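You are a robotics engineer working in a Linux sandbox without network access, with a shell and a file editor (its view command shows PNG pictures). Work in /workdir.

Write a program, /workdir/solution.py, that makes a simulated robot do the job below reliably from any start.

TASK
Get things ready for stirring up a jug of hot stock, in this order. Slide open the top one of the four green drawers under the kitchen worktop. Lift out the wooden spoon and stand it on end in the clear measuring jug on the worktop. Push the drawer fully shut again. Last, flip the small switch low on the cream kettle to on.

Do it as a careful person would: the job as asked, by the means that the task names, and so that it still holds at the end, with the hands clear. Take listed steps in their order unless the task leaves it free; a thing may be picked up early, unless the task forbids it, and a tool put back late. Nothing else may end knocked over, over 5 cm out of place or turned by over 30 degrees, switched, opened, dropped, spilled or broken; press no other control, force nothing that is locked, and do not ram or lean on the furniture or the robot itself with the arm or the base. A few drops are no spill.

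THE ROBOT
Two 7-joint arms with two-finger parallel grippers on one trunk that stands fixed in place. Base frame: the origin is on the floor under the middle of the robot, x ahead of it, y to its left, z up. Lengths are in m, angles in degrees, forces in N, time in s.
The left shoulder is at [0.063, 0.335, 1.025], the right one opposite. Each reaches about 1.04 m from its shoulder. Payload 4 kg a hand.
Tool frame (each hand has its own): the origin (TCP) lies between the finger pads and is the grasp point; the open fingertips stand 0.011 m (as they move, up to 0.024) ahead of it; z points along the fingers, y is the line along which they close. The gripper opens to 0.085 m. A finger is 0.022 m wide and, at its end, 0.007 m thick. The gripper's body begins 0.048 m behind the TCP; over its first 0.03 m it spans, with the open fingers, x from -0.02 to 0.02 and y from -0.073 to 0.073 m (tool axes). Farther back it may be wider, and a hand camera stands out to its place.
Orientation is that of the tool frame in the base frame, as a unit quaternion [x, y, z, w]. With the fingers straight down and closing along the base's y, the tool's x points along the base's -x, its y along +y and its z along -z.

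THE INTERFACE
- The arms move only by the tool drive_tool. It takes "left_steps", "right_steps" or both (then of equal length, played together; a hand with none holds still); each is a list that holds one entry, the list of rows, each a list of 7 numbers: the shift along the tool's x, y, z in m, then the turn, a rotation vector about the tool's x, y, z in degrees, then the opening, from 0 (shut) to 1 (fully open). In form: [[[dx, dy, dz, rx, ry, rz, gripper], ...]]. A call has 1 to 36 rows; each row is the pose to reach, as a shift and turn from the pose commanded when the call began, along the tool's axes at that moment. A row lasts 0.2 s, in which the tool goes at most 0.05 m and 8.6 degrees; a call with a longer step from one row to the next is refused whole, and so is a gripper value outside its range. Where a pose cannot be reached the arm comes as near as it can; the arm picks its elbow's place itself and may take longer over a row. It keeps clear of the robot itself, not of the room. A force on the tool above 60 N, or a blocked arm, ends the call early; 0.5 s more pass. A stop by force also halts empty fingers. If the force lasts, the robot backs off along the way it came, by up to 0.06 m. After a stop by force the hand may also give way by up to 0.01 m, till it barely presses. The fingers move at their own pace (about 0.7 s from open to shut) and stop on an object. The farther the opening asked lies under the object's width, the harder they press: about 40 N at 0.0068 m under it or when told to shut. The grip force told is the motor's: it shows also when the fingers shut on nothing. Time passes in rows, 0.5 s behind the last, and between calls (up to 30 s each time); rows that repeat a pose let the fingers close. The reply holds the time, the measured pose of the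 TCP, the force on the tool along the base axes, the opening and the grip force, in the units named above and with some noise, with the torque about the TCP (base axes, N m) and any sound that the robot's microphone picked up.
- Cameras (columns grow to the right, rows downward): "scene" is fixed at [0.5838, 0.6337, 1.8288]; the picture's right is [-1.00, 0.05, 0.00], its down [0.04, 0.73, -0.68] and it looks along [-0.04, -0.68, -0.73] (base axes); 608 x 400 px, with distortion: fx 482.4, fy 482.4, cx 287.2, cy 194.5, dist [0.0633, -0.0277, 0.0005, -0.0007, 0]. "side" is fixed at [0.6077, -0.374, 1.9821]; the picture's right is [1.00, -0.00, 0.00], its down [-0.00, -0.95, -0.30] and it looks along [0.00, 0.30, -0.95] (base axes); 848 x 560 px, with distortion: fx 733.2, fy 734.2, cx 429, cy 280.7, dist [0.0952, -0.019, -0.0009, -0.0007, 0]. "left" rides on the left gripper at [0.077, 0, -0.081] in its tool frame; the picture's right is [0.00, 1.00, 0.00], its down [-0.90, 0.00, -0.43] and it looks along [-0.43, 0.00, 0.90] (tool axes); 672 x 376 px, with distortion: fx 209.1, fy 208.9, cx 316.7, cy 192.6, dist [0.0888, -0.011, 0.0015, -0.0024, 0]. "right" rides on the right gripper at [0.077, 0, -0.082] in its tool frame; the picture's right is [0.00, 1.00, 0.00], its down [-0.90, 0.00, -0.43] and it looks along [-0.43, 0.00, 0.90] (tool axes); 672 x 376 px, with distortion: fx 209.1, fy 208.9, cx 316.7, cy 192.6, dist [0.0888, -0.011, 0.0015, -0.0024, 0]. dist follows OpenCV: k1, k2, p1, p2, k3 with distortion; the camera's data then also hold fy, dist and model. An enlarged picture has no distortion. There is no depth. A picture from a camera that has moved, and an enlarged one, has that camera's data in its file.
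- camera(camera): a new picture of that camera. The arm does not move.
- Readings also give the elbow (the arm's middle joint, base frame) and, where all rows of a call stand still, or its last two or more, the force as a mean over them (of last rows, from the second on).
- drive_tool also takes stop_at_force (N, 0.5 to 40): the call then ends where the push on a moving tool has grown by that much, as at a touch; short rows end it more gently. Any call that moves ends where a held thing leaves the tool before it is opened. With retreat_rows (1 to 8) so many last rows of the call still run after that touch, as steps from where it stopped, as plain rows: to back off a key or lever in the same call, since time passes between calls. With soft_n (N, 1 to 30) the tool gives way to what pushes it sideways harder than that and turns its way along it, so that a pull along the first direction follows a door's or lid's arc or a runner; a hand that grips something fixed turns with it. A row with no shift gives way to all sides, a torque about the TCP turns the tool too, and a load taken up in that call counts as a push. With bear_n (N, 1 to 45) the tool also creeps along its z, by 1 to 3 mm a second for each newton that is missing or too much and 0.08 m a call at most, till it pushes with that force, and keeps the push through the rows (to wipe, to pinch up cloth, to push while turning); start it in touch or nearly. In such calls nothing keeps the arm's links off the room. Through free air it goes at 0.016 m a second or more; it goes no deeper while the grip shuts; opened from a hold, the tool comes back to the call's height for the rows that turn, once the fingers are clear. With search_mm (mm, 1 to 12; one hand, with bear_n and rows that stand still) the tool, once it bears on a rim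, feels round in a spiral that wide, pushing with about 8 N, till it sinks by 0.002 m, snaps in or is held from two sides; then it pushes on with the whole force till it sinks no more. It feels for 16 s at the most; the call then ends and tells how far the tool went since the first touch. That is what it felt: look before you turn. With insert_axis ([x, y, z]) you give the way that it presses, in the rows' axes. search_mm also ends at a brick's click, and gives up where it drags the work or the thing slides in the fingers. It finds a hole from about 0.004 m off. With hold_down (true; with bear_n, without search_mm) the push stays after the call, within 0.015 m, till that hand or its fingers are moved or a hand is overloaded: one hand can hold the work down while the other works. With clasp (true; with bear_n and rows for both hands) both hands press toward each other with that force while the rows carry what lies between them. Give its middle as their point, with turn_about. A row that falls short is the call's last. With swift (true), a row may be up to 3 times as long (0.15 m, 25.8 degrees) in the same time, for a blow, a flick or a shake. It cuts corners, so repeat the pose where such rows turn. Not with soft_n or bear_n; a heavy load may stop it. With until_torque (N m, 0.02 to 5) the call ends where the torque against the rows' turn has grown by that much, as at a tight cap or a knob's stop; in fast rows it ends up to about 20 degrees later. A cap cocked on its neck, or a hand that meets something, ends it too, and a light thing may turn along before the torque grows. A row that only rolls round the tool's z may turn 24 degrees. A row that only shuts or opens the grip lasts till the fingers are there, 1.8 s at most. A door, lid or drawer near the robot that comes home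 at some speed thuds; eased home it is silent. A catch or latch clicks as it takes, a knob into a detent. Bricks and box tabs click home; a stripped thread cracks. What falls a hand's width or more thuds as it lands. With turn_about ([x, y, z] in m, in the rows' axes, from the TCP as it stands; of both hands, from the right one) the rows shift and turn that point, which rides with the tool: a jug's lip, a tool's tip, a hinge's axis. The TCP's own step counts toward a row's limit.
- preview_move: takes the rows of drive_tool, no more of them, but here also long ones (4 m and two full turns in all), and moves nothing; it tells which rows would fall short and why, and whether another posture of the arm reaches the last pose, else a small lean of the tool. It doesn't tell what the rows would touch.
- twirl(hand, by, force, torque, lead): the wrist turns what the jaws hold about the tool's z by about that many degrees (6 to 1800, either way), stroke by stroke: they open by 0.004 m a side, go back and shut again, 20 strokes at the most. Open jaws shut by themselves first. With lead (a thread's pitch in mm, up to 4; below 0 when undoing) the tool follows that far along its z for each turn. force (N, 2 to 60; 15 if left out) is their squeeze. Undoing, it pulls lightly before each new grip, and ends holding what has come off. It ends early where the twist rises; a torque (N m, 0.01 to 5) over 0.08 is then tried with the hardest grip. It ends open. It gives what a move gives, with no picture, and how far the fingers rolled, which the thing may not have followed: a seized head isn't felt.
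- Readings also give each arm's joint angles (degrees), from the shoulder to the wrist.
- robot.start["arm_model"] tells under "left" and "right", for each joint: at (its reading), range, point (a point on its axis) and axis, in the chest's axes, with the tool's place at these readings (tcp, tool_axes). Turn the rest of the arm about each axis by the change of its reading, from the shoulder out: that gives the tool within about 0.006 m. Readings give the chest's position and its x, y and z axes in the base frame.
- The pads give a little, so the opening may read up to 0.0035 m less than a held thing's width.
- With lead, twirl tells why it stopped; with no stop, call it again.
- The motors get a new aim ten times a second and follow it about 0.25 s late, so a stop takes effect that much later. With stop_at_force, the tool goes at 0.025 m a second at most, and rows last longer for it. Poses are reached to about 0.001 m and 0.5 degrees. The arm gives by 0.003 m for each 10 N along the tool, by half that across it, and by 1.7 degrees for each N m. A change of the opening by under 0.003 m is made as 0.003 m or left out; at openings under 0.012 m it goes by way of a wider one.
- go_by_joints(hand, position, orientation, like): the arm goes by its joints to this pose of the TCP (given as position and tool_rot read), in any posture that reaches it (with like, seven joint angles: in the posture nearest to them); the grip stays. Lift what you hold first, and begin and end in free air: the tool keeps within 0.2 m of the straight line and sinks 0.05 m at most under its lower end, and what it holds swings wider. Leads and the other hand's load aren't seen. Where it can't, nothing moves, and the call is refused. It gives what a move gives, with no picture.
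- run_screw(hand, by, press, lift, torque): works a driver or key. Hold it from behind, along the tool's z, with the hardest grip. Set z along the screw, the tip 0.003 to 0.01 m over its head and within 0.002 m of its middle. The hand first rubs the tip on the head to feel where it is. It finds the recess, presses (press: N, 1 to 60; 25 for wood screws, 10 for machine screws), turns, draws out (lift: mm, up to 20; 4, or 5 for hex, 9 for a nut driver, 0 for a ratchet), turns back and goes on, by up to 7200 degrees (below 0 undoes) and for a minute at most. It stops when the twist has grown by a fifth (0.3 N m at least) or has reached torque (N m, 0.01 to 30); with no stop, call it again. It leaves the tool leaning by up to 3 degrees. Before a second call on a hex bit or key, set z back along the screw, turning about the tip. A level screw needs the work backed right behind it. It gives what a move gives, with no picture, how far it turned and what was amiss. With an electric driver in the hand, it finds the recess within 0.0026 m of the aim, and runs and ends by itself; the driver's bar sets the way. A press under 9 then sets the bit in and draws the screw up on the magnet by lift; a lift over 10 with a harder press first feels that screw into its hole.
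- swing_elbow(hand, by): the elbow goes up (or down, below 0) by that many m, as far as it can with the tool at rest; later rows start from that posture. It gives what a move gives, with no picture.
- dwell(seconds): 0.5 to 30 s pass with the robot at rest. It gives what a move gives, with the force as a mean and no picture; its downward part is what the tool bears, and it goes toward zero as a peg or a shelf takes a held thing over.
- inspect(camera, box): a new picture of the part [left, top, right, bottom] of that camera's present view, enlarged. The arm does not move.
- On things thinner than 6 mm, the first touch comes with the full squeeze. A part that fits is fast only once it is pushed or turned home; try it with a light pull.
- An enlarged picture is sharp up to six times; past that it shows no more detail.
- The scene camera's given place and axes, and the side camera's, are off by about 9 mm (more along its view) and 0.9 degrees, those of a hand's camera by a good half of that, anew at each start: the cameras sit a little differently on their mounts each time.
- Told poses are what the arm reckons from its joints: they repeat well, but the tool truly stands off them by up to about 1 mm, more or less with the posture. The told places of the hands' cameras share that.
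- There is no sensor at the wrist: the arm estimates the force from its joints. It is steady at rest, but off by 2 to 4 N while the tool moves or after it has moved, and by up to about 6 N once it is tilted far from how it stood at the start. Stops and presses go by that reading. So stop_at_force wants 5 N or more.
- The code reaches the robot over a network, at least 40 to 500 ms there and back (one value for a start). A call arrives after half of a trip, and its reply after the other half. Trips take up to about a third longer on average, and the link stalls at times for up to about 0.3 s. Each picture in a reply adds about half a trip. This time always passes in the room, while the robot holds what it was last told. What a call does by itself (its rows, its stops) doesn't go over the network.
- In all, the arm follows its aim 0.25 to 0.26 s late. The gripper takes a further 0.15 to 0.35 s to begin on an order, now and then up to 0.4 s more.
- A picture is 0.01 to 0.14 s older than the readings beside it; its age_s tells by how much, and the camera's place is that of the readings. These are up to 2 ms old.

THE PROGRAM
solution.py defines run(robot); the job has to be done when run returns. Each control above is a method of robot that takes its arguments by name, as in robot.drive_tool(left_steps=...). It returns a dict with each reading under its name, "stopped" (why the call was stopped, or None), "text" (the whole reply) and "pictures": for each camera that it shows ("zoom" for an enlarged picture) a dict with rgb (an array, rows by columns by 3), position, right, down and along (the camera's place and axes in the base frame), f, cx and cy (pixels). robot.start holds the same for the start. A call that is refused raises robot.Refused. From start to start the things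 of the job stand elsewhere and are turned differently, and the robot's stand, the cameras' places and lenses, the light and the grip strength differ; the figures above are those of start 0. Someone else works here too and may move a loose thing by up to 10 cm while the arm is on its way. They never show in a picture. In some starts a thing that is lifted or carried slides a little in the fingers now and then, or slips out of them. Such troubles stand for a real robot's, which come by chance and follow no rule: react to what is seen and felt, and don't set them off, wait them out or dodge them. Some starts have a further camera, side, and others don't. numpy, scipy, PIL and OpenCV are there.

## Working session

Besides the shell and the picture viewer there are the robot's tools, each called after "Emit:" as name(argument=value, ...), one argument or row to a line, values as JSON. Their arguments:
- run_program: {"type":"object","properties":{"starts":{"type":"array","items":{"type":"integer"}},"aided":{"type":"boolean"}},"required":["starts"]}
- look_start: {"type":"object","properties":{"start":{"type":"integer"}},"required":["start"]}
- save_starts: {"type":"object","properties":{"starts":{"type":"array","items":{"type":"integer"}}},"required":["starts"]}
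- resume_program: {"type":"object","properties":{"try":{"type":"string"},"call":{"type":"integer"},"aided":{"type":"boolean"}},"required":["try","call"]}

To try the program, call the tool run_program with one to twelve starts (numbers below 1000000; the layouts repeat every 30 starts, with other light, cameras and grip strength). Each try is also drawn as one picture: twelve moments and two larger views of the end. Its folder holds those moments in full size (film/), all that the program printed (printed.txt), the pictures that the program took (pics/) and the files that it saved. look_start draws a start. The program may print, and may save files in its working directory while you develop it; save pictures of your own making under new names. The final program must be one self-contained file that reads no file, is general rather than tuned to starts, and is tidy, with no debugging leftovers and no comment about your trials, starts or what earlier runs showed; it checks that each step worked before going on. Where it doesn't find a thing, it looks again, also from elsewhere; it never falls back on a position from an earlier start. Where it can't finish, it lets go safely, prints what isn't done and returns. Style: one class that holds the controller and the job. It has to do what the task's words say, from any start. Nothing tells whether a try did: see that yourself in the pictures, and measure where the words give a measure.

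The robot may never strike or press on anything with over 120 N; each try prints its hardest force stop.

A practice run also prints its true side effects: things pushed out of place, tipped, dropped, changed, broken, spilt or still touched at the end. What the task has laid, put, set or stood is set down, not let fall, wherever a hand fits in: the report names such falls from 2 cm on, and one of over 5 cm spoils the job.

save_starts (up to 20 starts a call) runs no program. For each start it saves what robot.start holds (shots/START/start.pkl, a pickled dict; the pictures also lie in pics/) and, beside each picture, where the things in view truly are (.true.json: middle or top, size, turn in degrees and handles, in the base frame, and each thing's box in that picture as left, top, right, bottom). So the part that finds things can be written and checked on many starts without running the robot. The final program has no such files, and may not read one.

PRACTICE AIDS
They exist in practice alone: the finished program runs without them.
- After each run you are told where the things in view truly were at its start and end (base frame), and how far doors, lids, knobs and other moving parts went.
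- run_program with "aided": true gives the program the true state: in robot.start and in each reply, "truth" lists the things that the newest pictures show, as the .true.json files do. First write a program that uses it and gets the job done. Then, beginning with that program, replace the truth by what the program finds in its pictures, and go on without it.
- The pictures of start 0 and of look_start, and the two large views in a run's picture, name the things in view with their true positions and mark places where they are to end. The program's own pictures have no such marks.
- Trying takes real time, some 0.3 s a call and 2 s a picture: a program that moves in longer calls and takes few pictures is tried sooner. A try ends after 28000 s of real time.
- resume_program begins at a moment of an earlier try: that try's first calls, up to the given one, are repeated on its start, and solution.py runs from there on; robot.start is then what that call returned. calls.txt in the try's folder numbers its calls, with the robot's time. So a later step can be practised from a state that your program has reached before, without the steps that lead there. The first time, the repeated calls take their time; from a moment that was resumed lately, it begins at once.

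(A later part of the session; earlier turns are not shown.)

Emit:
run_program(
  starts=[301,304,306,307,308,310,312,313,315,316,319,321],
)

```text
start 301: the program ran to its end; ended at 304 s after 123 calls; force stops 0; side effects: none; picture: runs/040_start301/film.png
truly, at the start (base frame, m): top new unit drawer middle [0.834, 0.332, 0.778], slid to 0.0 (shut 0.0, open 0.475); measuring jug middle [0.903, 0.012, 0.982], turned 135.0 degrees; kettle switch middle [0.939, 0.136, 0.948], turned to 0.0 degrees (shut 0.0, open 14.0); microwave power dial middle [0.355, 0.506, 1.104], turned to 180.0 degrees (shut 0.0, open 180.0); microwave timer dial middle [0.355, 0.506, 1.007], turned to 0.0 degrees (shut 0.0, open 300.0); mug middle [0.515, 0.444, 0.957], turned -105.0 degrees
truly, at the end (base frame, m): top new unit drawer middle [0.834, 0.332, 0.778], slid to 0.0 (shut 0.0, open 0.475); wooden spoon middle [0.913, -0.05, 1.057], turned 96.0 degrees; measuring jug middle [0.903, 0.012, 0.982], turned 135.0 degrees; kettle switch middle [0.939, 0.137, 0.939], turned to 14.0 degrees (shut 0.0, open 14.0); grout float middle [0.071, -0.806, 0.855], turned 129.0 degrees
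truly, parts that move: top new unit drawer slides from 0 (shut) to 475 (open) mm: 0 at the start, 0 to 459.5 on the way, 0 at the end; kettle switch turns from 0 (shut) to 14 (open) degrees: 0 at the start, 0 to 14 on the way, 14 at the end; microwave power dial turns from 0 (shut) to 180 (open) degrees: 180 at the start, 180 to 180 on the way, 180 at the end; microwave timer dial turns from 0 (shut) to 300 (open) degrees: 0 at the start, 0 to 0 on the way, 0 at the end; toaster cancel button slides from 0 (shut) to 2 (open) mm: -0 at the start, -0 to -0 on the way, -0 at the end; toaster browning dial turns from 0 (shut) to 250 (open) degrees: 100 at the start, 100 to 100 on the way, 100 at the end; toaster lever slides from 0 (shut) to 76 (open) mm: -0 at the start, -0 to -0 on the way, -0 at the end; kettle lid turns from 0 (shut) to 82 (open) degrees: -0 at the start, -0 to -0 on the way, -0 at the end
The spoon stands in the jug, the drawer is shut and the kettle is on.

start 304: the program ran to its end; ended at 362 s after 137 calls; force stops 0; side effects: none; picture: runs/040_start304/film.png
truly, at the start (base frame, m): top new unit drawer middle [0.975, 0.095, 0.778], slid to 0.0 (shut 0.0, open 0.475); measuring jug middle [0.797, -0.18, 0.982], turned 90.0 degrees; kettle switch middle [0.91, -0.118, 0.948], turned to 0.0 degrees (shut 0.0, open 14.0)
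truly, at the end (base frame, m): top new unit drawer middle [0.975, 0.095, 0.778], slid to 0.0001 (shut 0.0, open 0.475); wooden spoon middle [0.762, -0.232, 1.057], turned 50.0 degrees; measuring jug middle [0.797, -0.18, 0.982], turned 90.0 degrees; kettle switch middle [0.911, -0.117, 0.939], turned to 14.0 degrees (shut 0.0, open 14.0)
truly, parts that move: top new unit drawer slides from 0 (shut) to 475 (open) mm: 0 at the start, 0 to 459.2 on the way, 0.1 at the end; kettle switch turns from 0 (shut) to 14 (open) degrees: 0 at the start, 0 to 14 on the way, 14 at the end; kettle lid turns from 0 (shut) to 82 (open) degrees: -0 at the start, -0 to -0 on the way, -0 at the end; toaster browning dial turns from 0 (shut) to 250 (open) degrees: 100 at the start, 100 to 100 on the way, 100 at the end; microwave power dial turns from 0 (shut) to 180 (open) degrees: 180 at the start, 180 to 180 on the way, 180 at the end; microwave timer dial turns from 0 (shut) to 300 (open) degrees: 0 at the start, 0 to 0 on the way, 0 at the end; kitchen scale tare button slides from 0 (shut) to 2 (open) mm: -0 at the start, -0 to -0 on the way, -0 at the end; toaster cancel button slides from 0 (shut) to 2 (open) mm: -0 at the start, -0 to -0 on the way, -0 at the end
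The spoon stands in the jug, the drawer is shut and the kettle is on.

start 306: the program ran to its end; ended at 329 s after 131 calls; force stops 0; side effects: none; picture: runs/040_start306/film.png
truly, at the start (base frame, m): top new unit drawer middle [1.025, 0.146, 0.778], slid to 0.0 (shut 0.0, open 0.475); measuring jug middle [0.847, -0.13, 0.982], turned 90.0 degrees; kettle switch middle [0.96, -0.068, 0.948], turned to 0.0 degrees (shut 0.0, open 14.0)
truly, at the end (base frame, m): top new unit drawer middle [1.025, 0.146, 0.778], slid to 0.0 (shut 0.0, open 0.475); wooden spoon middle [0.814, -0.184, 1.057], turned 49.0 degrees; measuring jug middle [0.847, -0.13, 0.982], turned 90.0 degrees; kettle switch middle [0.961, -0.067, 0.939], turned to 14.0 degrees (shut 0.0, open 14.0)
truly, parts that move: top new unit drawer slides from 0 (shut) to 475 (open) mm: 0 at the start, 0 to 456.1 on the way, 0 at the end; kettle switch turns from 0 (shut) to 14 (open) degrees: 0 at the start, 0 to 14 on the way, 14 at the end; kettle lid turns from 0 (shut) to 82 (open) degrees: -0 at the start, -0 to -0 on the way, -0 at the end; toaster browning dial turns from 0 (shut) to 250 (open) degrees: 100 at the start, 100 to 100 on the way, 100 at the end; microwave timer dial turns from 0 (shut) to 300 (open) degrees: 0 at the start, 0 to 0 on the way, 0 at the end; toaster cancel button slides from 0 (shut) to 2 (open) mm: -0 at the start, -0 to -0 on the way, -0 at the end; kitchen scale tare button slides from 0 (shut) to 2 (open) mm: -0 at the start, -0 to -0 on the way, -0 at the end; second new unit drawer slides from 0 (shut) to 475 (open) mm: 0 at the start, 0 to 0 on the way, 0 at the end
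The spoon stands in the jug, the drawer is shut and the kettle is on.

start 307: the program ran to its end; ended at 388 s after 150 calls; force stops 0; side effects: none; picture: runs/040_start307/film.png
truly, at the start (base frame, m): top new unit drawer middle [0.925, 0.145, 0.778], slid to 0.0 (shut 0.0, open 0.475); measuring jug middle [0.747, -0.13, 0.982], turned 90.0 degrees; kettle switch middle [0.86, -0.068, 0.948], turned to 0.0 degrees (shut 0.0, open 14.0)
truly, at the end (base frame, m): top new unit drawer middle [0.925, 0.145, 0.778], slid to 0.0 (shut 0.0, open 0.475); wooden spoon middle [0.715, -0.185, 1.057], turned 52.0 degrees; measuring jug middle [0.747, -0.13, 0.982], turned 90.0 degrees; kettle switch middle [0.861, -0.067, 0.939], turned to 14.0 degrees (shut 0.0, open 14.0)
truly, parts that move: top new unit drawer slides from 0 (shut) to 475 (open) mm: 0 at the start, 0 to 454.7 on the way, 0 at the end; kettle switch turns from 0 (shut) to 14 (open) degrees: 0 at the start, 0 to 14 on the way, 14 at the end; kettle lid turns from 0 (shut) to 82 (open) degrees: -0 at the start, -0 to -0 on the way, -0 at the end; toaster browning dial turns from 0 (shut) to 250 (open) degrees: 100 at the start, 100 to 100 on the way, 100 at the end; toaster lever slides from 0 (shut) to 76 (open) mm: -0 at the start, -0 to -0 on the way, -0 at the end; toaster cancel button slides from 0 (shut) to 2 (open) mm: -0 at the start, -0 to -0 on the way, -0 at the end; microwave power dial turns from 0 (shut) to 180 (open) degrees: 180 at the start, 180 to 180 on the way, 180 at the end; microwave timer dial turns from 0 (shut) to 300 (open) degrees: 0 at the start, 0 to 0 on the way, 0 at the end
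The spoon stands in the jug, the drawer is shut and the kettle is on.

start 308: the program ran to its end; ended at 271 s after 116 calls; force stops 0; side effects: none; picture: runs/040_start308/film.png
truly, at the start (base frame, m): top new unit drawer middle [0.834, 0.332, 0.778], slid to 0.0 (shut 0.0, open 0.475); measuring jug middle [0.903, 0.012, 0.982], turned 135.0 degrees; kettle switch middle [0.939, 0.136, 0.948], turned to 0.0 degrees (shut 0.0, open 14.0); microwave power dial middle [0.355, 0.506, 1.104], turned to 180.0 degrees (shut 0.0, open 180.0); microwave timer dial middle [0.355, 0.506, 1.007], turned to 0.0 degrees (shut 0.0, open 300.0)
truly, at the end (base frame, m): top new unit drawer middle [0.834, 0.332, 0.778], slid to 0.0001 (shut 0.0, open 0.475); wooden spoon middle [0.91, -0.05, 1.057], turned 81.0 degrees; measuring jug middle [0.903, 0.012, 0.982], turned 135.0 degrees; kettle switch middle [0.939, 0.137, 0.939], turned to 14.0 degrees (shut 0.0, open 14.0); microwave door middle [0.212, 0.687, 1.051], turned to 0.0 degrees (shut 0.0, open 100.0); grout float middle [0.071, -0.806, 0.855], turned 129.0 degrees; microwave power dial middle [0.355, 0.506, 1.104], turned to 180.0 degrees (shut 0.0, open 180.0); side plate middle [0.379, 0.775, 1.19], turned 135.0 degrees; slice of bread middle [0.379, 0.776, 1.193]; microwave timer dial middle [0.355, 0.506, 1.007], turned to 0.0 degrees (shut 0.0, open 300.0)
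truly, parts that move: top new unit drawer slides from 0 (shut) to 475 (open) mm: 0 at the start, 0 to 458.9 on the way, 0.1 at the end; kettle switch turns from 0 (shut) to 14 (open) degrees: 0 at the start, 0 to 14 on the way, 14 at the end; microwave power dial turns from 0 (shut) to 180 (open) degrees: 180 at the start, 180 to 180 on the way, 180 at the end; microwave timer dial turns from 0 (shut) to 300 (open) degrees: 0 at the start, 0 to 0 on the way, 0 at the end; kettle lid turns from 0 (shut) to 82 (open) degrees: -0 at the start, -0 to -0 on the way, -0 at the end; toaster lever slides from 0 (shut) to 76 (open) mm: -0 at the start, -0 to -0 on the way, -0 at the end; toaster browning dial turns from 0 (shut) to 250 (open) degrees: 100 at the start, 100 to 100 on the way, 100 at the end; toaster cancel button slides from 0 (shut) to 2 (open) mm: -0 at the start, -0 to -0 on the way, -0 at the end
The spoon stands in the jug, the drawer is shut and the kettle is on.

start 310: the program ran to its end; ended at 310 s after 133 calls; force stops 0; side effects: none; picture: runs/040_start310/film.png
truly, at the start (base frame, m): top new unit drawer middle [0.875, 0.095, 0.778], slid to 0.0 (shut 0.0, open 0.475); measuring jug middle [0.697, -0.18, 0.982], turned 90.0 degrees; kettle switch middle [0.81, -0.118, 0.948], turned to 0.0 degrees (shut 0.0, open 14.0)
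truly, at the end (base frame, m): top new unit drawer middle [0.875, 0.095, 0.778], slid to 0.0001 (shut 0.0, open 0.475); wooden spoon middle [0.656, -0.225, 1.057], turned 33.0 degrees; measuring jug middle [0.697, -0.18, 0.982], turned 90.0 degrees; kettle switch middle [0.811, -0.117, 0.939], turned to 14.0 degrees (shut 0.0, open 14.0)
truly, parts that move: top new unit drawer slides from 0 (shut) to 475 (open) mm: 0 at the start, 0 to 457.6 on the way, 0.1 at the end; kettle switch turns from 0 (shut) to 14 (open) degrees: 0 at the start, 0 to 14 on the way, 14 at the end; kettle lid turns from 0 (shut) to 82 (open) degrees: -0 at the start, -0 to -0 on the way, -0 at the end; toaster browning dial turns from 0 (shut) to 250 (open) degrees: 100 at the start, 100 to 100 on the way, 100 at the end; toaster lever slides from 0 (shut) to 76 (open) mm: -0 at the start, -0 to -0 on the way, -0 at the end; toaster cancel button slides from 0 (shut) to 2 (open) mm: -0 at the start, -0 to -0 on the way, -0 at the end; microwave power dial turns from 0 (shut) to 180 (open) degrees: 180 at the start, 180 to 180 on the way, 180 at the end; microwave timer dial turns from 0 (shut) to 300 (open) degrees: 0 at the start, 0 to 0 on the way, 0 at the end
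The spoon stands in the jug, the drawer is shut and the kettle is on.

start 312: the program ran to its end; ended at 305 s after 131 calls; force stops 0; side effects: none; picture: runs/040_start312/film.png
truly, at the start (base frame, m): top new unit drawer middle [0.925, 0.145, 0.778], slid to 0.0 (shut 0.0, open 0.475); measuring jug middle [0.747, -0.13, 0.982], turned 90.0 degrees; kettle switch middle [0.86, -0.068, 0.948], turned to 0.0 degrees (shut 0.0, open 14.0)
truly, at the end (base frame, m): top new unit drawer middle [0.925, 0.145, 0.778], slid to 0.0 (shut 0.0, open 0.475); wooden spoon middle [0.713, -0.183, 1.057], turned 45.0 degrees; measuring jug middle [0.747, -0.13, 0.982], turned 90.0 degrees; kettle switch middle [0.861, -0.067, 0.939], turned to 14.0 degrees (shut 0.0, open 14.0)
truly, parts that move: top new unit drawer slides from 0 (shut) to 475 (open) mm: 0 at the start, 0 to 457 on the way, 0 at the end; kettle switch turns from 0 (shut) to 14 (open) degrees: 0 at the start, 0 to 14 on the way, 14 at the end; kettle lid turns from 0 (shut) to 82 (open) degrees: -0 at the start, -0 to -0 on the way, -0 at the end; toaster browning dial turns from 0 (shut) to 250 (open) degrees: 100 at the start, 100 to 100 on the way, 100 at the end; microwave power dial turns from 0 (shut) to 180 (open) degrees: 180 at the start, 180 to 180 on the way, 180 at the end; toaster cancel button slides from 0 (shut) to 2 (open) mm: -0 at the start, -0 to -0 on the way, -0 at the end; microwave timer dial turns from 0 (shut) to 300 (open) degrees: 0 at the start, 0 to 0 on the way, 0 at the end; toaster lever slides from 0 (shut) to 76 (open) mm: -0 at the start, -0 to -0 on the way, -0 at the end
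The spoon slipped from the fingers as it was lifted; looking for it again.
The spoon stands in the jug, the drawer is shut and the kettle is on.

start 313: the program ran to its end; ended at 341 s after 135 calls; force stops 0; side effects: none; picture: runs/040_start313/film.png
truly, at the start (base frame, m): top new unit drawer middle [0.975, 0.095, 0.778], slid to 0.0 (shut 0.0, open 0.475); measuring jug middle [0.797, -0.18, 0.982], turned 90.0 degrees; kettle switch middle [0.91, -0.118, 0.948], turned to 0.0 degrees (shut 0.0, open 14.0)
truly, at the end (base frame, m): top new unit drawer middle [0.975, 0.095, 0.778], slid to 0.0 (shut 0.0, open 0.475); wooden spoon middle [0.757, -0.226, 1.057], turned 40.0 degrees; measuring jug middle [0.797, -0.18, 0.982], turned 90.0 degrees; kettle switch middle [0.911, -0.117, 0.939], turned to 14.0 degrees (shut 0.0, open 14.0)
truly, parts that move: top new unit drawer slides from 0 (shut) to 475 (open) mm: 0 at the start, 0 to 458.7 on the way, 0 at the end; kettle switch turns from 0 (shut) to 14 (open) degrees: 0 at the start, 0 to 14 on the way, 14 at the end; kettle lid turns from 0 (shut) to 82 (open) degrees: -0 at the start, -0 to -0 on the way, -0 at the end; toaster browning dial turns from 0 (shut) to 250 (open) degrees: 100 at the start, 100 to 100 on the way, 100 at the end; toaster lever slides from 0 (shut) to 76 (open) mm: -0 at the start, -0 to -0 on the way, -0 at the end; microwave timer dial turns from 0 (shut) to 300 (open) degrees: 0 at the start, 0 to 0 on the way, 0 at the end; toaster cancel button slides from 0 (shut) to 2 (open) mm: -0 at the start, -0 to -0 on the way, -0 at the end; kitchen scale tare button slides from 0 (shut) to 2 (open) mm: -0 at the start, -0 to -0 on the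 way, -0 at the end
The spoon stands in the jug, the drawer is shut and the kettle is on.

start 315: the program ran to its end; ended at 296 s after 115 calls; force stops 0; side effects: none; picture: runs/040_start315/film.png
truly, at the start (base frame, m): top new unit drawer middle [0.925, 0.045, 0.778], slid to 0.0 (shut 0.0, open 0.475); measuring jug middle [0.747, -0.23, 0.982], turned 90.0 degrees; kettle switch middle [0.86, -0.168, 0.948], turned to 0.0 degrees (shut 0.0, open 14.0)
truly, at the end (base frame, m): top new unit drawer middle [0.925, 0.045, 0.778], slid to 0.0 (shut 0.0, open 0.475); wooden spoon middle [0.712, -0.283, 1.057], turned 49.0 degrees; measuring jug middle [0.747, -0.23, 0.982], turned 90.0 degrees; kettle switch middle [0.861, -0.167, 0.939], turned to 14.0 degrees (shut 0.0, open 14.0)
truly, parts that move: top new unit drawer slides from 0 (shut) to 475 (open) mm: 0 at the start, 0 to 459 on the way, 0 at the end; kettle switch turns from 0 (shut) to 14 (open) degrees: 0 at the start, 0 to 14 on the way, 14 at the end; kettle lid turns from 0 (shut) to 82 (open) degrees: -0 at the start, -0 to -0 on the way, -0 at the end; toaster browning dial turns from 0 (shut) to 250 (open) degrees: 100 at the start, 100 to 100 on the way, 100 at the end; toaster lever slides from 0 (shut) to 76 (open) mm: -0 at the start, -0 to -0 on the way, -0 at the end; toaster cancel button slides from 0 (shut) to 2 (open) mm: -0 at the start, -0 to -0 on the way, -0 at the end; microwave power dial turns from 0 (shut) to 180 (open) degrees: 180 at the start, 180 to 180 on the way, 180 at the end; microwave timer dial turns from 0 (shut) to 300 (open) degrees: 0 at the start, 0 to 0 on the way, 0 at the end
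The spoon stands in the jug, the drawer is shut and the kettle is on.

start 316: the program ran to its end; ended at 304 s after 112 calls; force stops 0; side effects: none; picture: runs/040_start316/film.png
truly, at the start (base frame, m): top new unit drawer middle [0.925, 0.145, 0.778], slid to 0.0 (shut 0.0, open 0.475); measuring jug middle [0.747, -0.13, 0.982], turned 90.0 degrees; kettle switch middle [0.86, -0.068, 0.948], turned to 0.0 degrees (shut 0.0, open 14.0)
truly, at the end (base frame, m): top new unit drawer middle [0.925, 0.145, 0.778], slid to 0.0001 (shut 0.0, open 0.475); wooden spoon middle [0.712, -0.183, 1.057], turned 45.0 degrees; measuring jug middle [0.747, -0.13, 0.982], turned 90.0 degrees; kettle switch middle [0.861, -0.067, 0.939], turned to 14.0 degrees (shut 0.0, open 14.0)
truly, parts that move: top new unit drawer slides from 0 (shut) to 475 (open) mm: 0 at the start, 0 to 457.6 on the way, 0.1 at the end; kettle switch turns from 0 (shut) to 14 (open) degrees: 0 at the start, 0 to 14 on the way, 14 at the end; kettle lid turns from 0 (shut) to 82 (open) degrees: -0 at the start, -0 to -0 on the way, -0 at the end; toaster browning dial turns from 0 (shut) to 250 (open) degrees: 100 at the start, 100 to 100 on the way, 100 at the end; toaster lever slides from 0 (shut) to 76 (open) mm: -0 at the start, -0 to -0 on the way, -0 at the end; microwave power dial turns from 0 (shut) to 180 (open) degrees: 180 at the start, 180 to 180 on the way, 180 at the end; toaster cancel button slides from 0 (shut) to 2 (open) mm: -0 at the start, -0 to -0 on the way, -0 at the end; microwave timer dial turns from 0 (shut) to 300 (open) degrees: 0 at the start, 0 to 0 on the way, 0 at the end
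The spoon stands in the jug, the drawer is shut and the kettle is on.

start 319: the program ran to its end; ended at 330 s after 124 calls; force stops 0; side effects: none; picture: runs/040_start319/film.png
truly, at the start (base frame, m): top new unit drawer middle [0.925, 0.245, 0.778], slid to 0.0 (shut 0.0, open 0.475); measuring jug middle [0.747, -0.03, 0.982], turned 90.0 degrees; kettle switch middle [0.86, 0.032, 0.948], turned to 0.0 degrees (shut 0.0, open 14.0)
truly, at the end (base frame, m): top new unit drawer middle [0.925, 0.245, 0.778], slid to 0.0 (shut 0.0, open 0.475); wooden spoon middle [0.698, -0.028, 1.056], turned -19.0 degrees; measuring jug middle [0.747, -0.03, 0.982], turned 90.0 degrees; kettle switch middle [0.861, 0.033, 0.939], turned to 14.0 degrees (shut 0.0, open 14.0)
truly, parts that move: top new unit drawer slides from 0 (shut) to 475 (open) mm: 0 at the start, 0 to 457.9 on the way, 0 at the end; kettle switch turns from 0 (shut) to 14 (open) degrees: 0 at the start, 0 to 14 on the way, 14 at the end; kettle lid turns from 0 (shut) to 82 (open) degrees: -0 at the start, -0 to -0 on the way, -0 at the end; toaster browning dial turns from 0 (shut) to 250 (open) degrees: 100 at the start, 100 to 100 on the way, 100 at the end; microwave power dial turns from 0 (shut) to 180 (open) degrees: 180 at the start, 180 to 180 on the way, 180 at the end; microwave timer dial turns from 0 (shut) to 300 (open) degrees: 0 at the start, 0 to 0 on the way, 0 at the end; kitchen scale tare button slides from 0 (shut) to 2 (open) mm: -0 at the start, -0 to -0 on the way, -0 at the end; washing machine program dial turns from 0 (shut) to 315 (open) degrees: -0 at the start, -0 to -0 on the way, -0 at the end
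The spoon stands in the jug, the drawer is shut and the kettle is on.

start 321: the program ran to its end; ended at 318 s after 143 calls; force stops 0; side effects: none; picture: runs/040_start321/film.png
truly, at the start (base frame, m): top new unit drawer middle [0.875, 0.095, 0.778], slid to 0.0 (shut 0.0, open 0.475); measuring jug middle [0.697, -0.18, 0.982], turned 90.0 degrees; kettle switch middle [0.81, -0.118, 0.948], turned to 0.0 degrees (shut 0.0, open 14.0)
truly, at the end (base frame, m): top new unit drawer middle [0.875, 0.095, 0.778], slid to 0.0 (shut 0.0, open 0.475); wooden spoon middle [0.661, -0.232, 1.057], turned 49.0 degrees; measuring jug middle [0.697, -0.18, 0.982], turned 90.0 degrees; kettle switch middle [0.811, -0.117, 0.939], turned to 14.0 degrees (shut 0.0, open 14.0)
truly, parts that move: top new unit drawer slides from 0 (shut) to 475 (open) mm: 0 at the start, 0 to 459.2 on the way, 0 at the end; kettle switch turns from 0 (shut) to 14 (open) degrees: 0 at the start, 0 to 14 on the way, 14 at the end; kettle lid turns from 0 (shut) to 82 (open) degrees: -0 at the start, -0 to -0 on the way, -0 at the end; toaster browning dial turns from 0 (shut) to 250 (open) degrees: 100 at the start, 100 to 100 on the way, 100 at the end; toaster lever slides from 0 (shut) to 76 (open) mm: -0 at the start, -0 to -0 on the way, -0 at the end; toaster cancel button slides from 0 (shut) to 2 (open) mm: -0 at the start, -0 to -0 on the way, -0 at the end; microwave power dial turns from 0 (shut) to 180 (open) degrees: 180 at the start, 180 to 180 on the way, 180 at the end; microwave timer dial turns from 0 (shut) to 300 (open) degrees: 0 at the start, 0 to 0 on the way, 0 at the end
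The spoon slipped from the fingers as it was lifted; looking for it again.
The spoon stands in the jug, the drawer is shut and the kettle is on.
```

```bash
cd /workdir; md5sum solution.py
```

```text
02d0c77606b41016a9090ffe920d5edd  solution.py
```

Emit:
run_program(
  starts=[322,323,324,325,328],
)

```text
start 322: the program ran to its end; ended at 273 s after 118 calls; force stops 0; side effects: none; picture: runs/041_start322/film.png
truly, at the start (base frame, m): top new unit drawer middle [0.875, 0.095, 0.778], slid to 0.0 (shut 0.0, open 0.475); measuring jug middle [0.697, -0.18, 0.982], turned 90.0 degrees; kettle switch middle [0.81, -0.118, 0.948], turned to 0.0 degrees (shut 0.0, open 14.0)
truly, at the end (base frame, m): top new unit drawer middle [0.875, 0.095, 0.778], slid to 0.0 (shut 0.0, open 0.475); wooden spoon middle [0.661, -0.232, 1.057], turned 49.0 degrees; measuring jug middle [0.697, -0.18, 0.982], turned 90.0 degrees; kettle switch middle [0.811, -0.117, 0.939], turned to 14.0 degrees (shut 0.0, open 14.0)
truly, parts that move: top new unit drawer slides from 0 (shut) to 475 (open) mm: 0 at the start, 0 to 458.1 on the way, 0 at the end; kettle switch turns from 0 (shut) to 14 (open) degrees: 0 at the start, 0 to 14 on the way, 14 at the end; kettle lid turns from 0 (shut) to 82 (open) degrees: -0 at the start, -0 to -0 on the way, -0 at the end; toaster browning dial turns from 0 (shut) to 250 (open) degrees: 100 at the start, 100 to 100 on the way, 100 at the end; toaster lever slides from 0 (shut) to 76 (open) mm: -0 at the start, -0 to -0 on the way, -0 at the end; toaster cancel button slides from 0 (shut) to 2 (open) mm: -0 at the start, -0 to -0 on the way, -0 at the end; microwave power dial turns from 0 (shut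) to 180 (open) degrees: 180 at the start, 180 to 180 on the way, 180 at the end; microwave timer dial turns from 0 (shut) to 300 (open) degrees: 0 at the start, 0 to 0 on the way, 0 at the end
The spoon stands in the jug, the drawer is shut and the kettle is on.

start 323: the program ran to its end; ended at 335 s after 122 calls; force stops 0; side effects: none; picture: runs/041_start323/film.png
truly, at the start (base frame, m): top new unit drawer middle [0.975, -0.005, 0.778], slid to 0.0 (shut 0.0, open 0.475); measuring jug middle [0.797, -0.28, 0.982], turned 90.0 degrees; kettle switch middle [0.91, -0.218, 0.948], turned to 0.0 degrees (shut 0.0, open 14.0)
truly, at the end (base frame, m): top new unit drawer middle [0.975, -0.005, 0.778], slid to 0.0 (shut 0.0, open 0.475); wooden spoon middle [0.764, -0.334, 1.057], turned 41.0 degrees; measuring jug middle [0.797, -0.28, 0.982], turned 90.0 degrees; kettle switch middle [0.911, -0.217, 0.939], turned to 14.0 degrees (shut 0.0, open 14.0)
truly, parts that move: top new unit drawer slides from 0 (shut) to 475 (open) mm: 0 at the start, 0 to 457.7 on the way, 0 at the end; kettle switch turns from 0 (shut) to 14 (open) degrees: 0 at the start, 0 to 14 on the way, 14 at the end; kettle lid turns from 0 (shut) to 82 (open) degrees: -0 at the start, -0 to -0 on the way, -0 at the end; toaster browning dial turns from 0 (shut) to 250 (open) degrees: 100 at the start, 100 to 100 on the way, 100 at the end; toaster cancel button slides from 0 (shut) to 2 (open) mm: -0 at the start, -0 to -0 on the way, -0 at the end; toaster lever slides from 0 (shut) to 76 (open) mm: -0 at the start, -0 to -0 on the way, -0 at the end; microwave power dial turns from 0 (shut) to 180 (open) degrees: 180 at the start, 180 to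 180 on the way, 180 at the end; microwave timer dial turns from 0 (shut) to 300 (open) degrees: 0 at the start, 0 to 0 on the way, 0 at the end
The spoon slipped from the fingers as it was lifted; looking for it again.
The spoon stands in the jug, the drawer is shut and the kettle is on.

start 324: the program ran to its end; ended at 401 s after 149 calls; force stops 0; side effects: none; picture: runs/041_start324/film.png
truly, at the start (base frame, m): top new unit drawer middle [0.969, -0.198, 0.778], slid to 0.0 (shut 0.0, open 0.475); measuring jug middle [0.648, -0.267, 0.982], turned 45.0 degrees; kettle switch middle [0.772, -0.303, 0.948], turned to 0.0 degrees (shut 0.0, open 14.0)
truly, at the end (base frame, m): top new unit drawer middle [0.969, -0.198, 0.778], slid to 0.0 (shut 0.0, open 0.475); wooden spoon middle [0.586, -0.28, 1.058], turned 5.0 degrees; measuring jug middle [0.648, -0.267, 0.982], turned 45.0 degrees; kettle switch middle [0.773, -0.303, 0.939], turned to 14.0 degrees (shut 0.0, open 14.0); washing-up sponge middle [0.253, -0.706, 0.925]; mug middle [0.373, -0.614, 0.957], turned -115.0 degrees; washing machine start button middle [0.223, -0.628, 0.74], slid to -0.0 (shut 0.0, open 0.002)
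truly, parts that move: top new unit drawer slides from 0 (shut) to 475 (open) mm: 0 at the start, 0 to 458.6 on the way, 0 at the end; kettle switch turns from 0 (shut) to 14 (open) degrees: 0 at the start, 0 to 14 on the way, 14 at the end; kitchen scale tare button slides from 0 (shut) to 2 (open) mm: -0 at the start, -0 to -0 on the way, -0 at the end; washing machine start button slides from 0 (shut) to 2 (open) mm: -0 at the start, -0 to -0 on the way, -0 at the end; kettle lid turns from 0 (shut) to 82 (open) degrees: -0 at the start, -0 to -0 on the way, -0 at the end; right new wall cupboard cupboard door turns from 0 (shut) to 94 (open) degrees: 0 at the start, 0 to 0 on the way, 0 at the end; washing machine program dial turns from 0 (shut) to 315 (open) degrees: -0 at the start, -0 to -0 on the way, -0 at the end; washing machine soap drawer slides from 0 (shut) to 200 (open) mm: 0 at the start, 0 to 0 on the way, 0 at the end
The spoon stands in the jug, the drawer is shut and the kettle is on.

start 325: the program ran to its end; ended at 354 s after 143 calls; force stops 0; side effects: none; picture: runs/041_start325/film.png
truly, at the start (base frame, m): top new unit drawer middle [0.875, 0.195, 0.778], slid to 0.0 (shut 0.0, open 0.475); measuring jug middle [0.697, -0.08, 0.982], turned 90.0 degrees; kettle switch middle [0.81, -0.018, 0.948], turned to 0.0 degrees (shut 0.0, open 14.0)
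truly, at the end (base frame, m): top new unit drawer middle [0.875, 0.195, 0.778], slid to 0.0 (shut 0.0, open 0.475); wooden spoon middle [0.657, -0.126, 1.058], turned 38.0 degrees; measuring jug middle [0.697, -0.08, 0.982], turned 90.0 degrees; kettle switch middle [0.811, -0.017, 0.939], turned to 14.0 degrees (shut 0.0, open 14.0)
truly, parts that move: top new unit drawer slides from 0 (shut) to 475 (open) mm: 0 at the start, 0 to 400.1 on the way, 0 at the end; kettle switch turns from 0 (shut) to 14 (open) degrees: 0 at the start, 0 to 14 on the way, 14 at the end; kettle lid turns from 0 (shut) to 82 (open) degrees: -0 at the start, -0 to -0 on the way, -0 at the end; toaster browning dial turns from 0 (shut) to 250 (open) degrees: 100 at the start, 100 to 100 on the way, 100 at the end; kitchen scale tare button slides from 0 (shut) to 2 (open) mm: -0 at the start, -0 to -0 on the way, -0 at the end; washing machine program dial turns from 0 (shut) to 315 (open) degrees: -0 at the start, -0 to -0 on the way, -0 at the end; washing machine soap drawer slides from 0 (shut) to 200 (open) mm: 0 at the start, 0 to 0 on the way, 0 at the end; toaster cancel button slides from 0 (shut) to 2 (open) mm: -0 at the start, -0 to -0 on the way, -0 at the end
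The spoon stands in the jug, the drawer is shut and the kettle is on.

start 328: the program ran to its end; ended at 306 s after 125 calls; force stops 0; side effects: none; picture: runs/041_start328/film.png
truly, at the start (base frame, m): top new unit drawer middle [0.875, 0.095, 0.778], slid to 0.0 (shut 0.0, open 0.475); measuring jug middle [0.697, -0.18, 0.982], turned 90.0 degrees; kettle switch middle [0.81, -0.118, 0.948], turned to 0.0 degrees (shut 0.0, open 14.0)
truly, at the end (base frame, m): top new unit drawer middle [0.875, 0.095, 0.778], slid to 0.0 (shut 0.0, open 0.475); wooden spoon middle [0.661, -0.231, 1.057], turned 50.0 degrees; measuring jug middle [0.697, -0.18, 0.982], turned 90.0 degrees; kettle switch middle [0.811, -0.117, 0.939], turned to 14.0 degrees (shut 0.0, open 14.0)
truly, parts that move: top new unit drawer slides from 0 (shut) to 475 (open) mm: 0 at the start, 0 to 457.5 on the way, 0 at the end; kettle switch turns from 0 (shut) to 14 (open) degrees: 0 at the start, 0 to 14 on the way, 14 at the end; kettle lid turns from 0 (shut) to 82 (open) degrees: -0 at the start, -0 to -0 on the way, -0 at the end; toaster browning dial turns from 0 (shut) to 250 (open) degrees: 100 at the start, 100 to 100 on the way, 100 at the end; toaster lever slides from 0 (shut) to 76 (open) mm: -0 at the start, -0 to -0 on the way, -0 at the end; toaster cancel button slides from 0 (shut) to 2 (open) mm: -0 at the start, -0 to -0 on the way, -0 at the end; microwave power dial turns from 0 (shut) to 180 (open) degrees: 180 at the start, 180 to 180 on the way, 180 at the end; microwave timer dial turns from 0 (shut) to 300 (open) degrees: 0 at the start, 0 to 0 on the way, 0 at the end
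The spoon stands in the jug, the drawer is shut and the kettle is on.
```

```bash
cd /workdir; md5sum solution.py; md5sum runs/0{38,39,40,41}_*/solution.py | cut -c1-8 | sort | uniq -c; cat runs/0{38,39,40,41}_*/printed.txt | sort | uniq -c; python - <<'E'
import glob,cv2,numpy as np
tiles=[]
for r in sorted(glob.glob('runs/040_*')+glob.glob('runs/041_*')):
    P=sorted(glob.glob(r+'/pics/*zoom.png'))
    t=np.zeros((220,330,3),np.uint8); t[:,:220]=cv2.resize(cv2.imread(P[-3]),(220,220)); t[110:,220:]=cv2.resize(cv2.imread(P[-1]),(110,110))
    cv2.putText(t,r.split('start')[1],(235,60),0,1,(0,255,255),2); tiles.append(t)
while len(tiles)%5: tiles.append(np.zeros_like(tiles[0]))
cv2.imwrite('v/ends17.png',np.vstack([np.hstack(tiles[k:k+5]) for k in range(0,len(tiles),5)]))
E
```

```text
02d0c77606b41016a9090ffe920d5edd  solution.py
     30 02d0c776
      6 The spoon slipped from the fingers as it was lifted; looking for it again.
     30 The spoon stands in the jug, the drawer is shut and the kettle is on.
```

View /workdir/v/ends17.png

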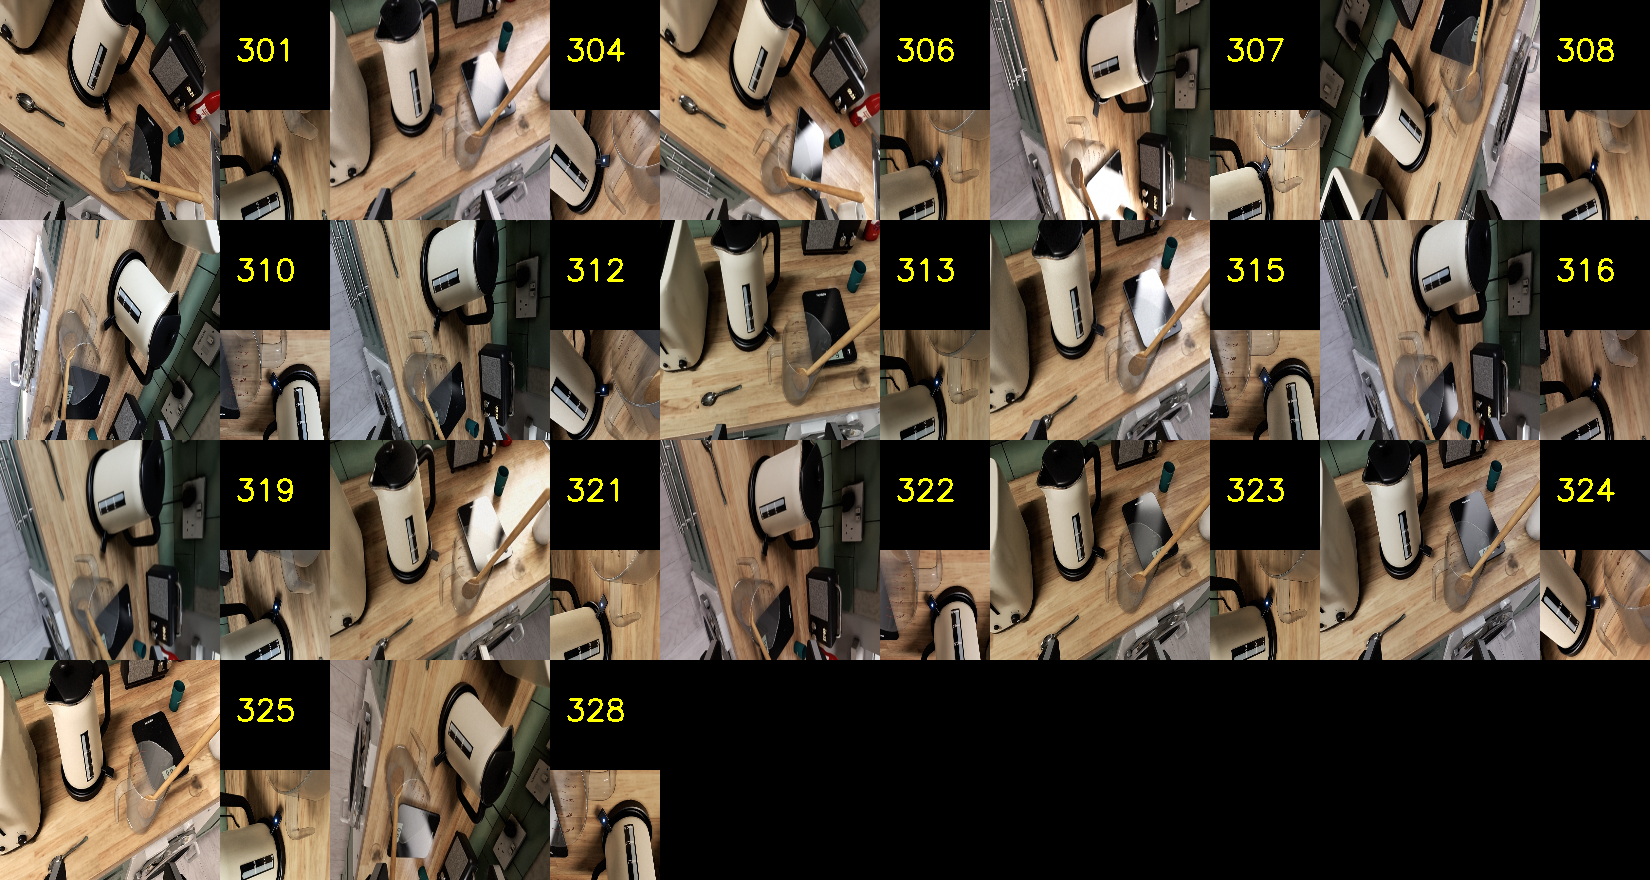

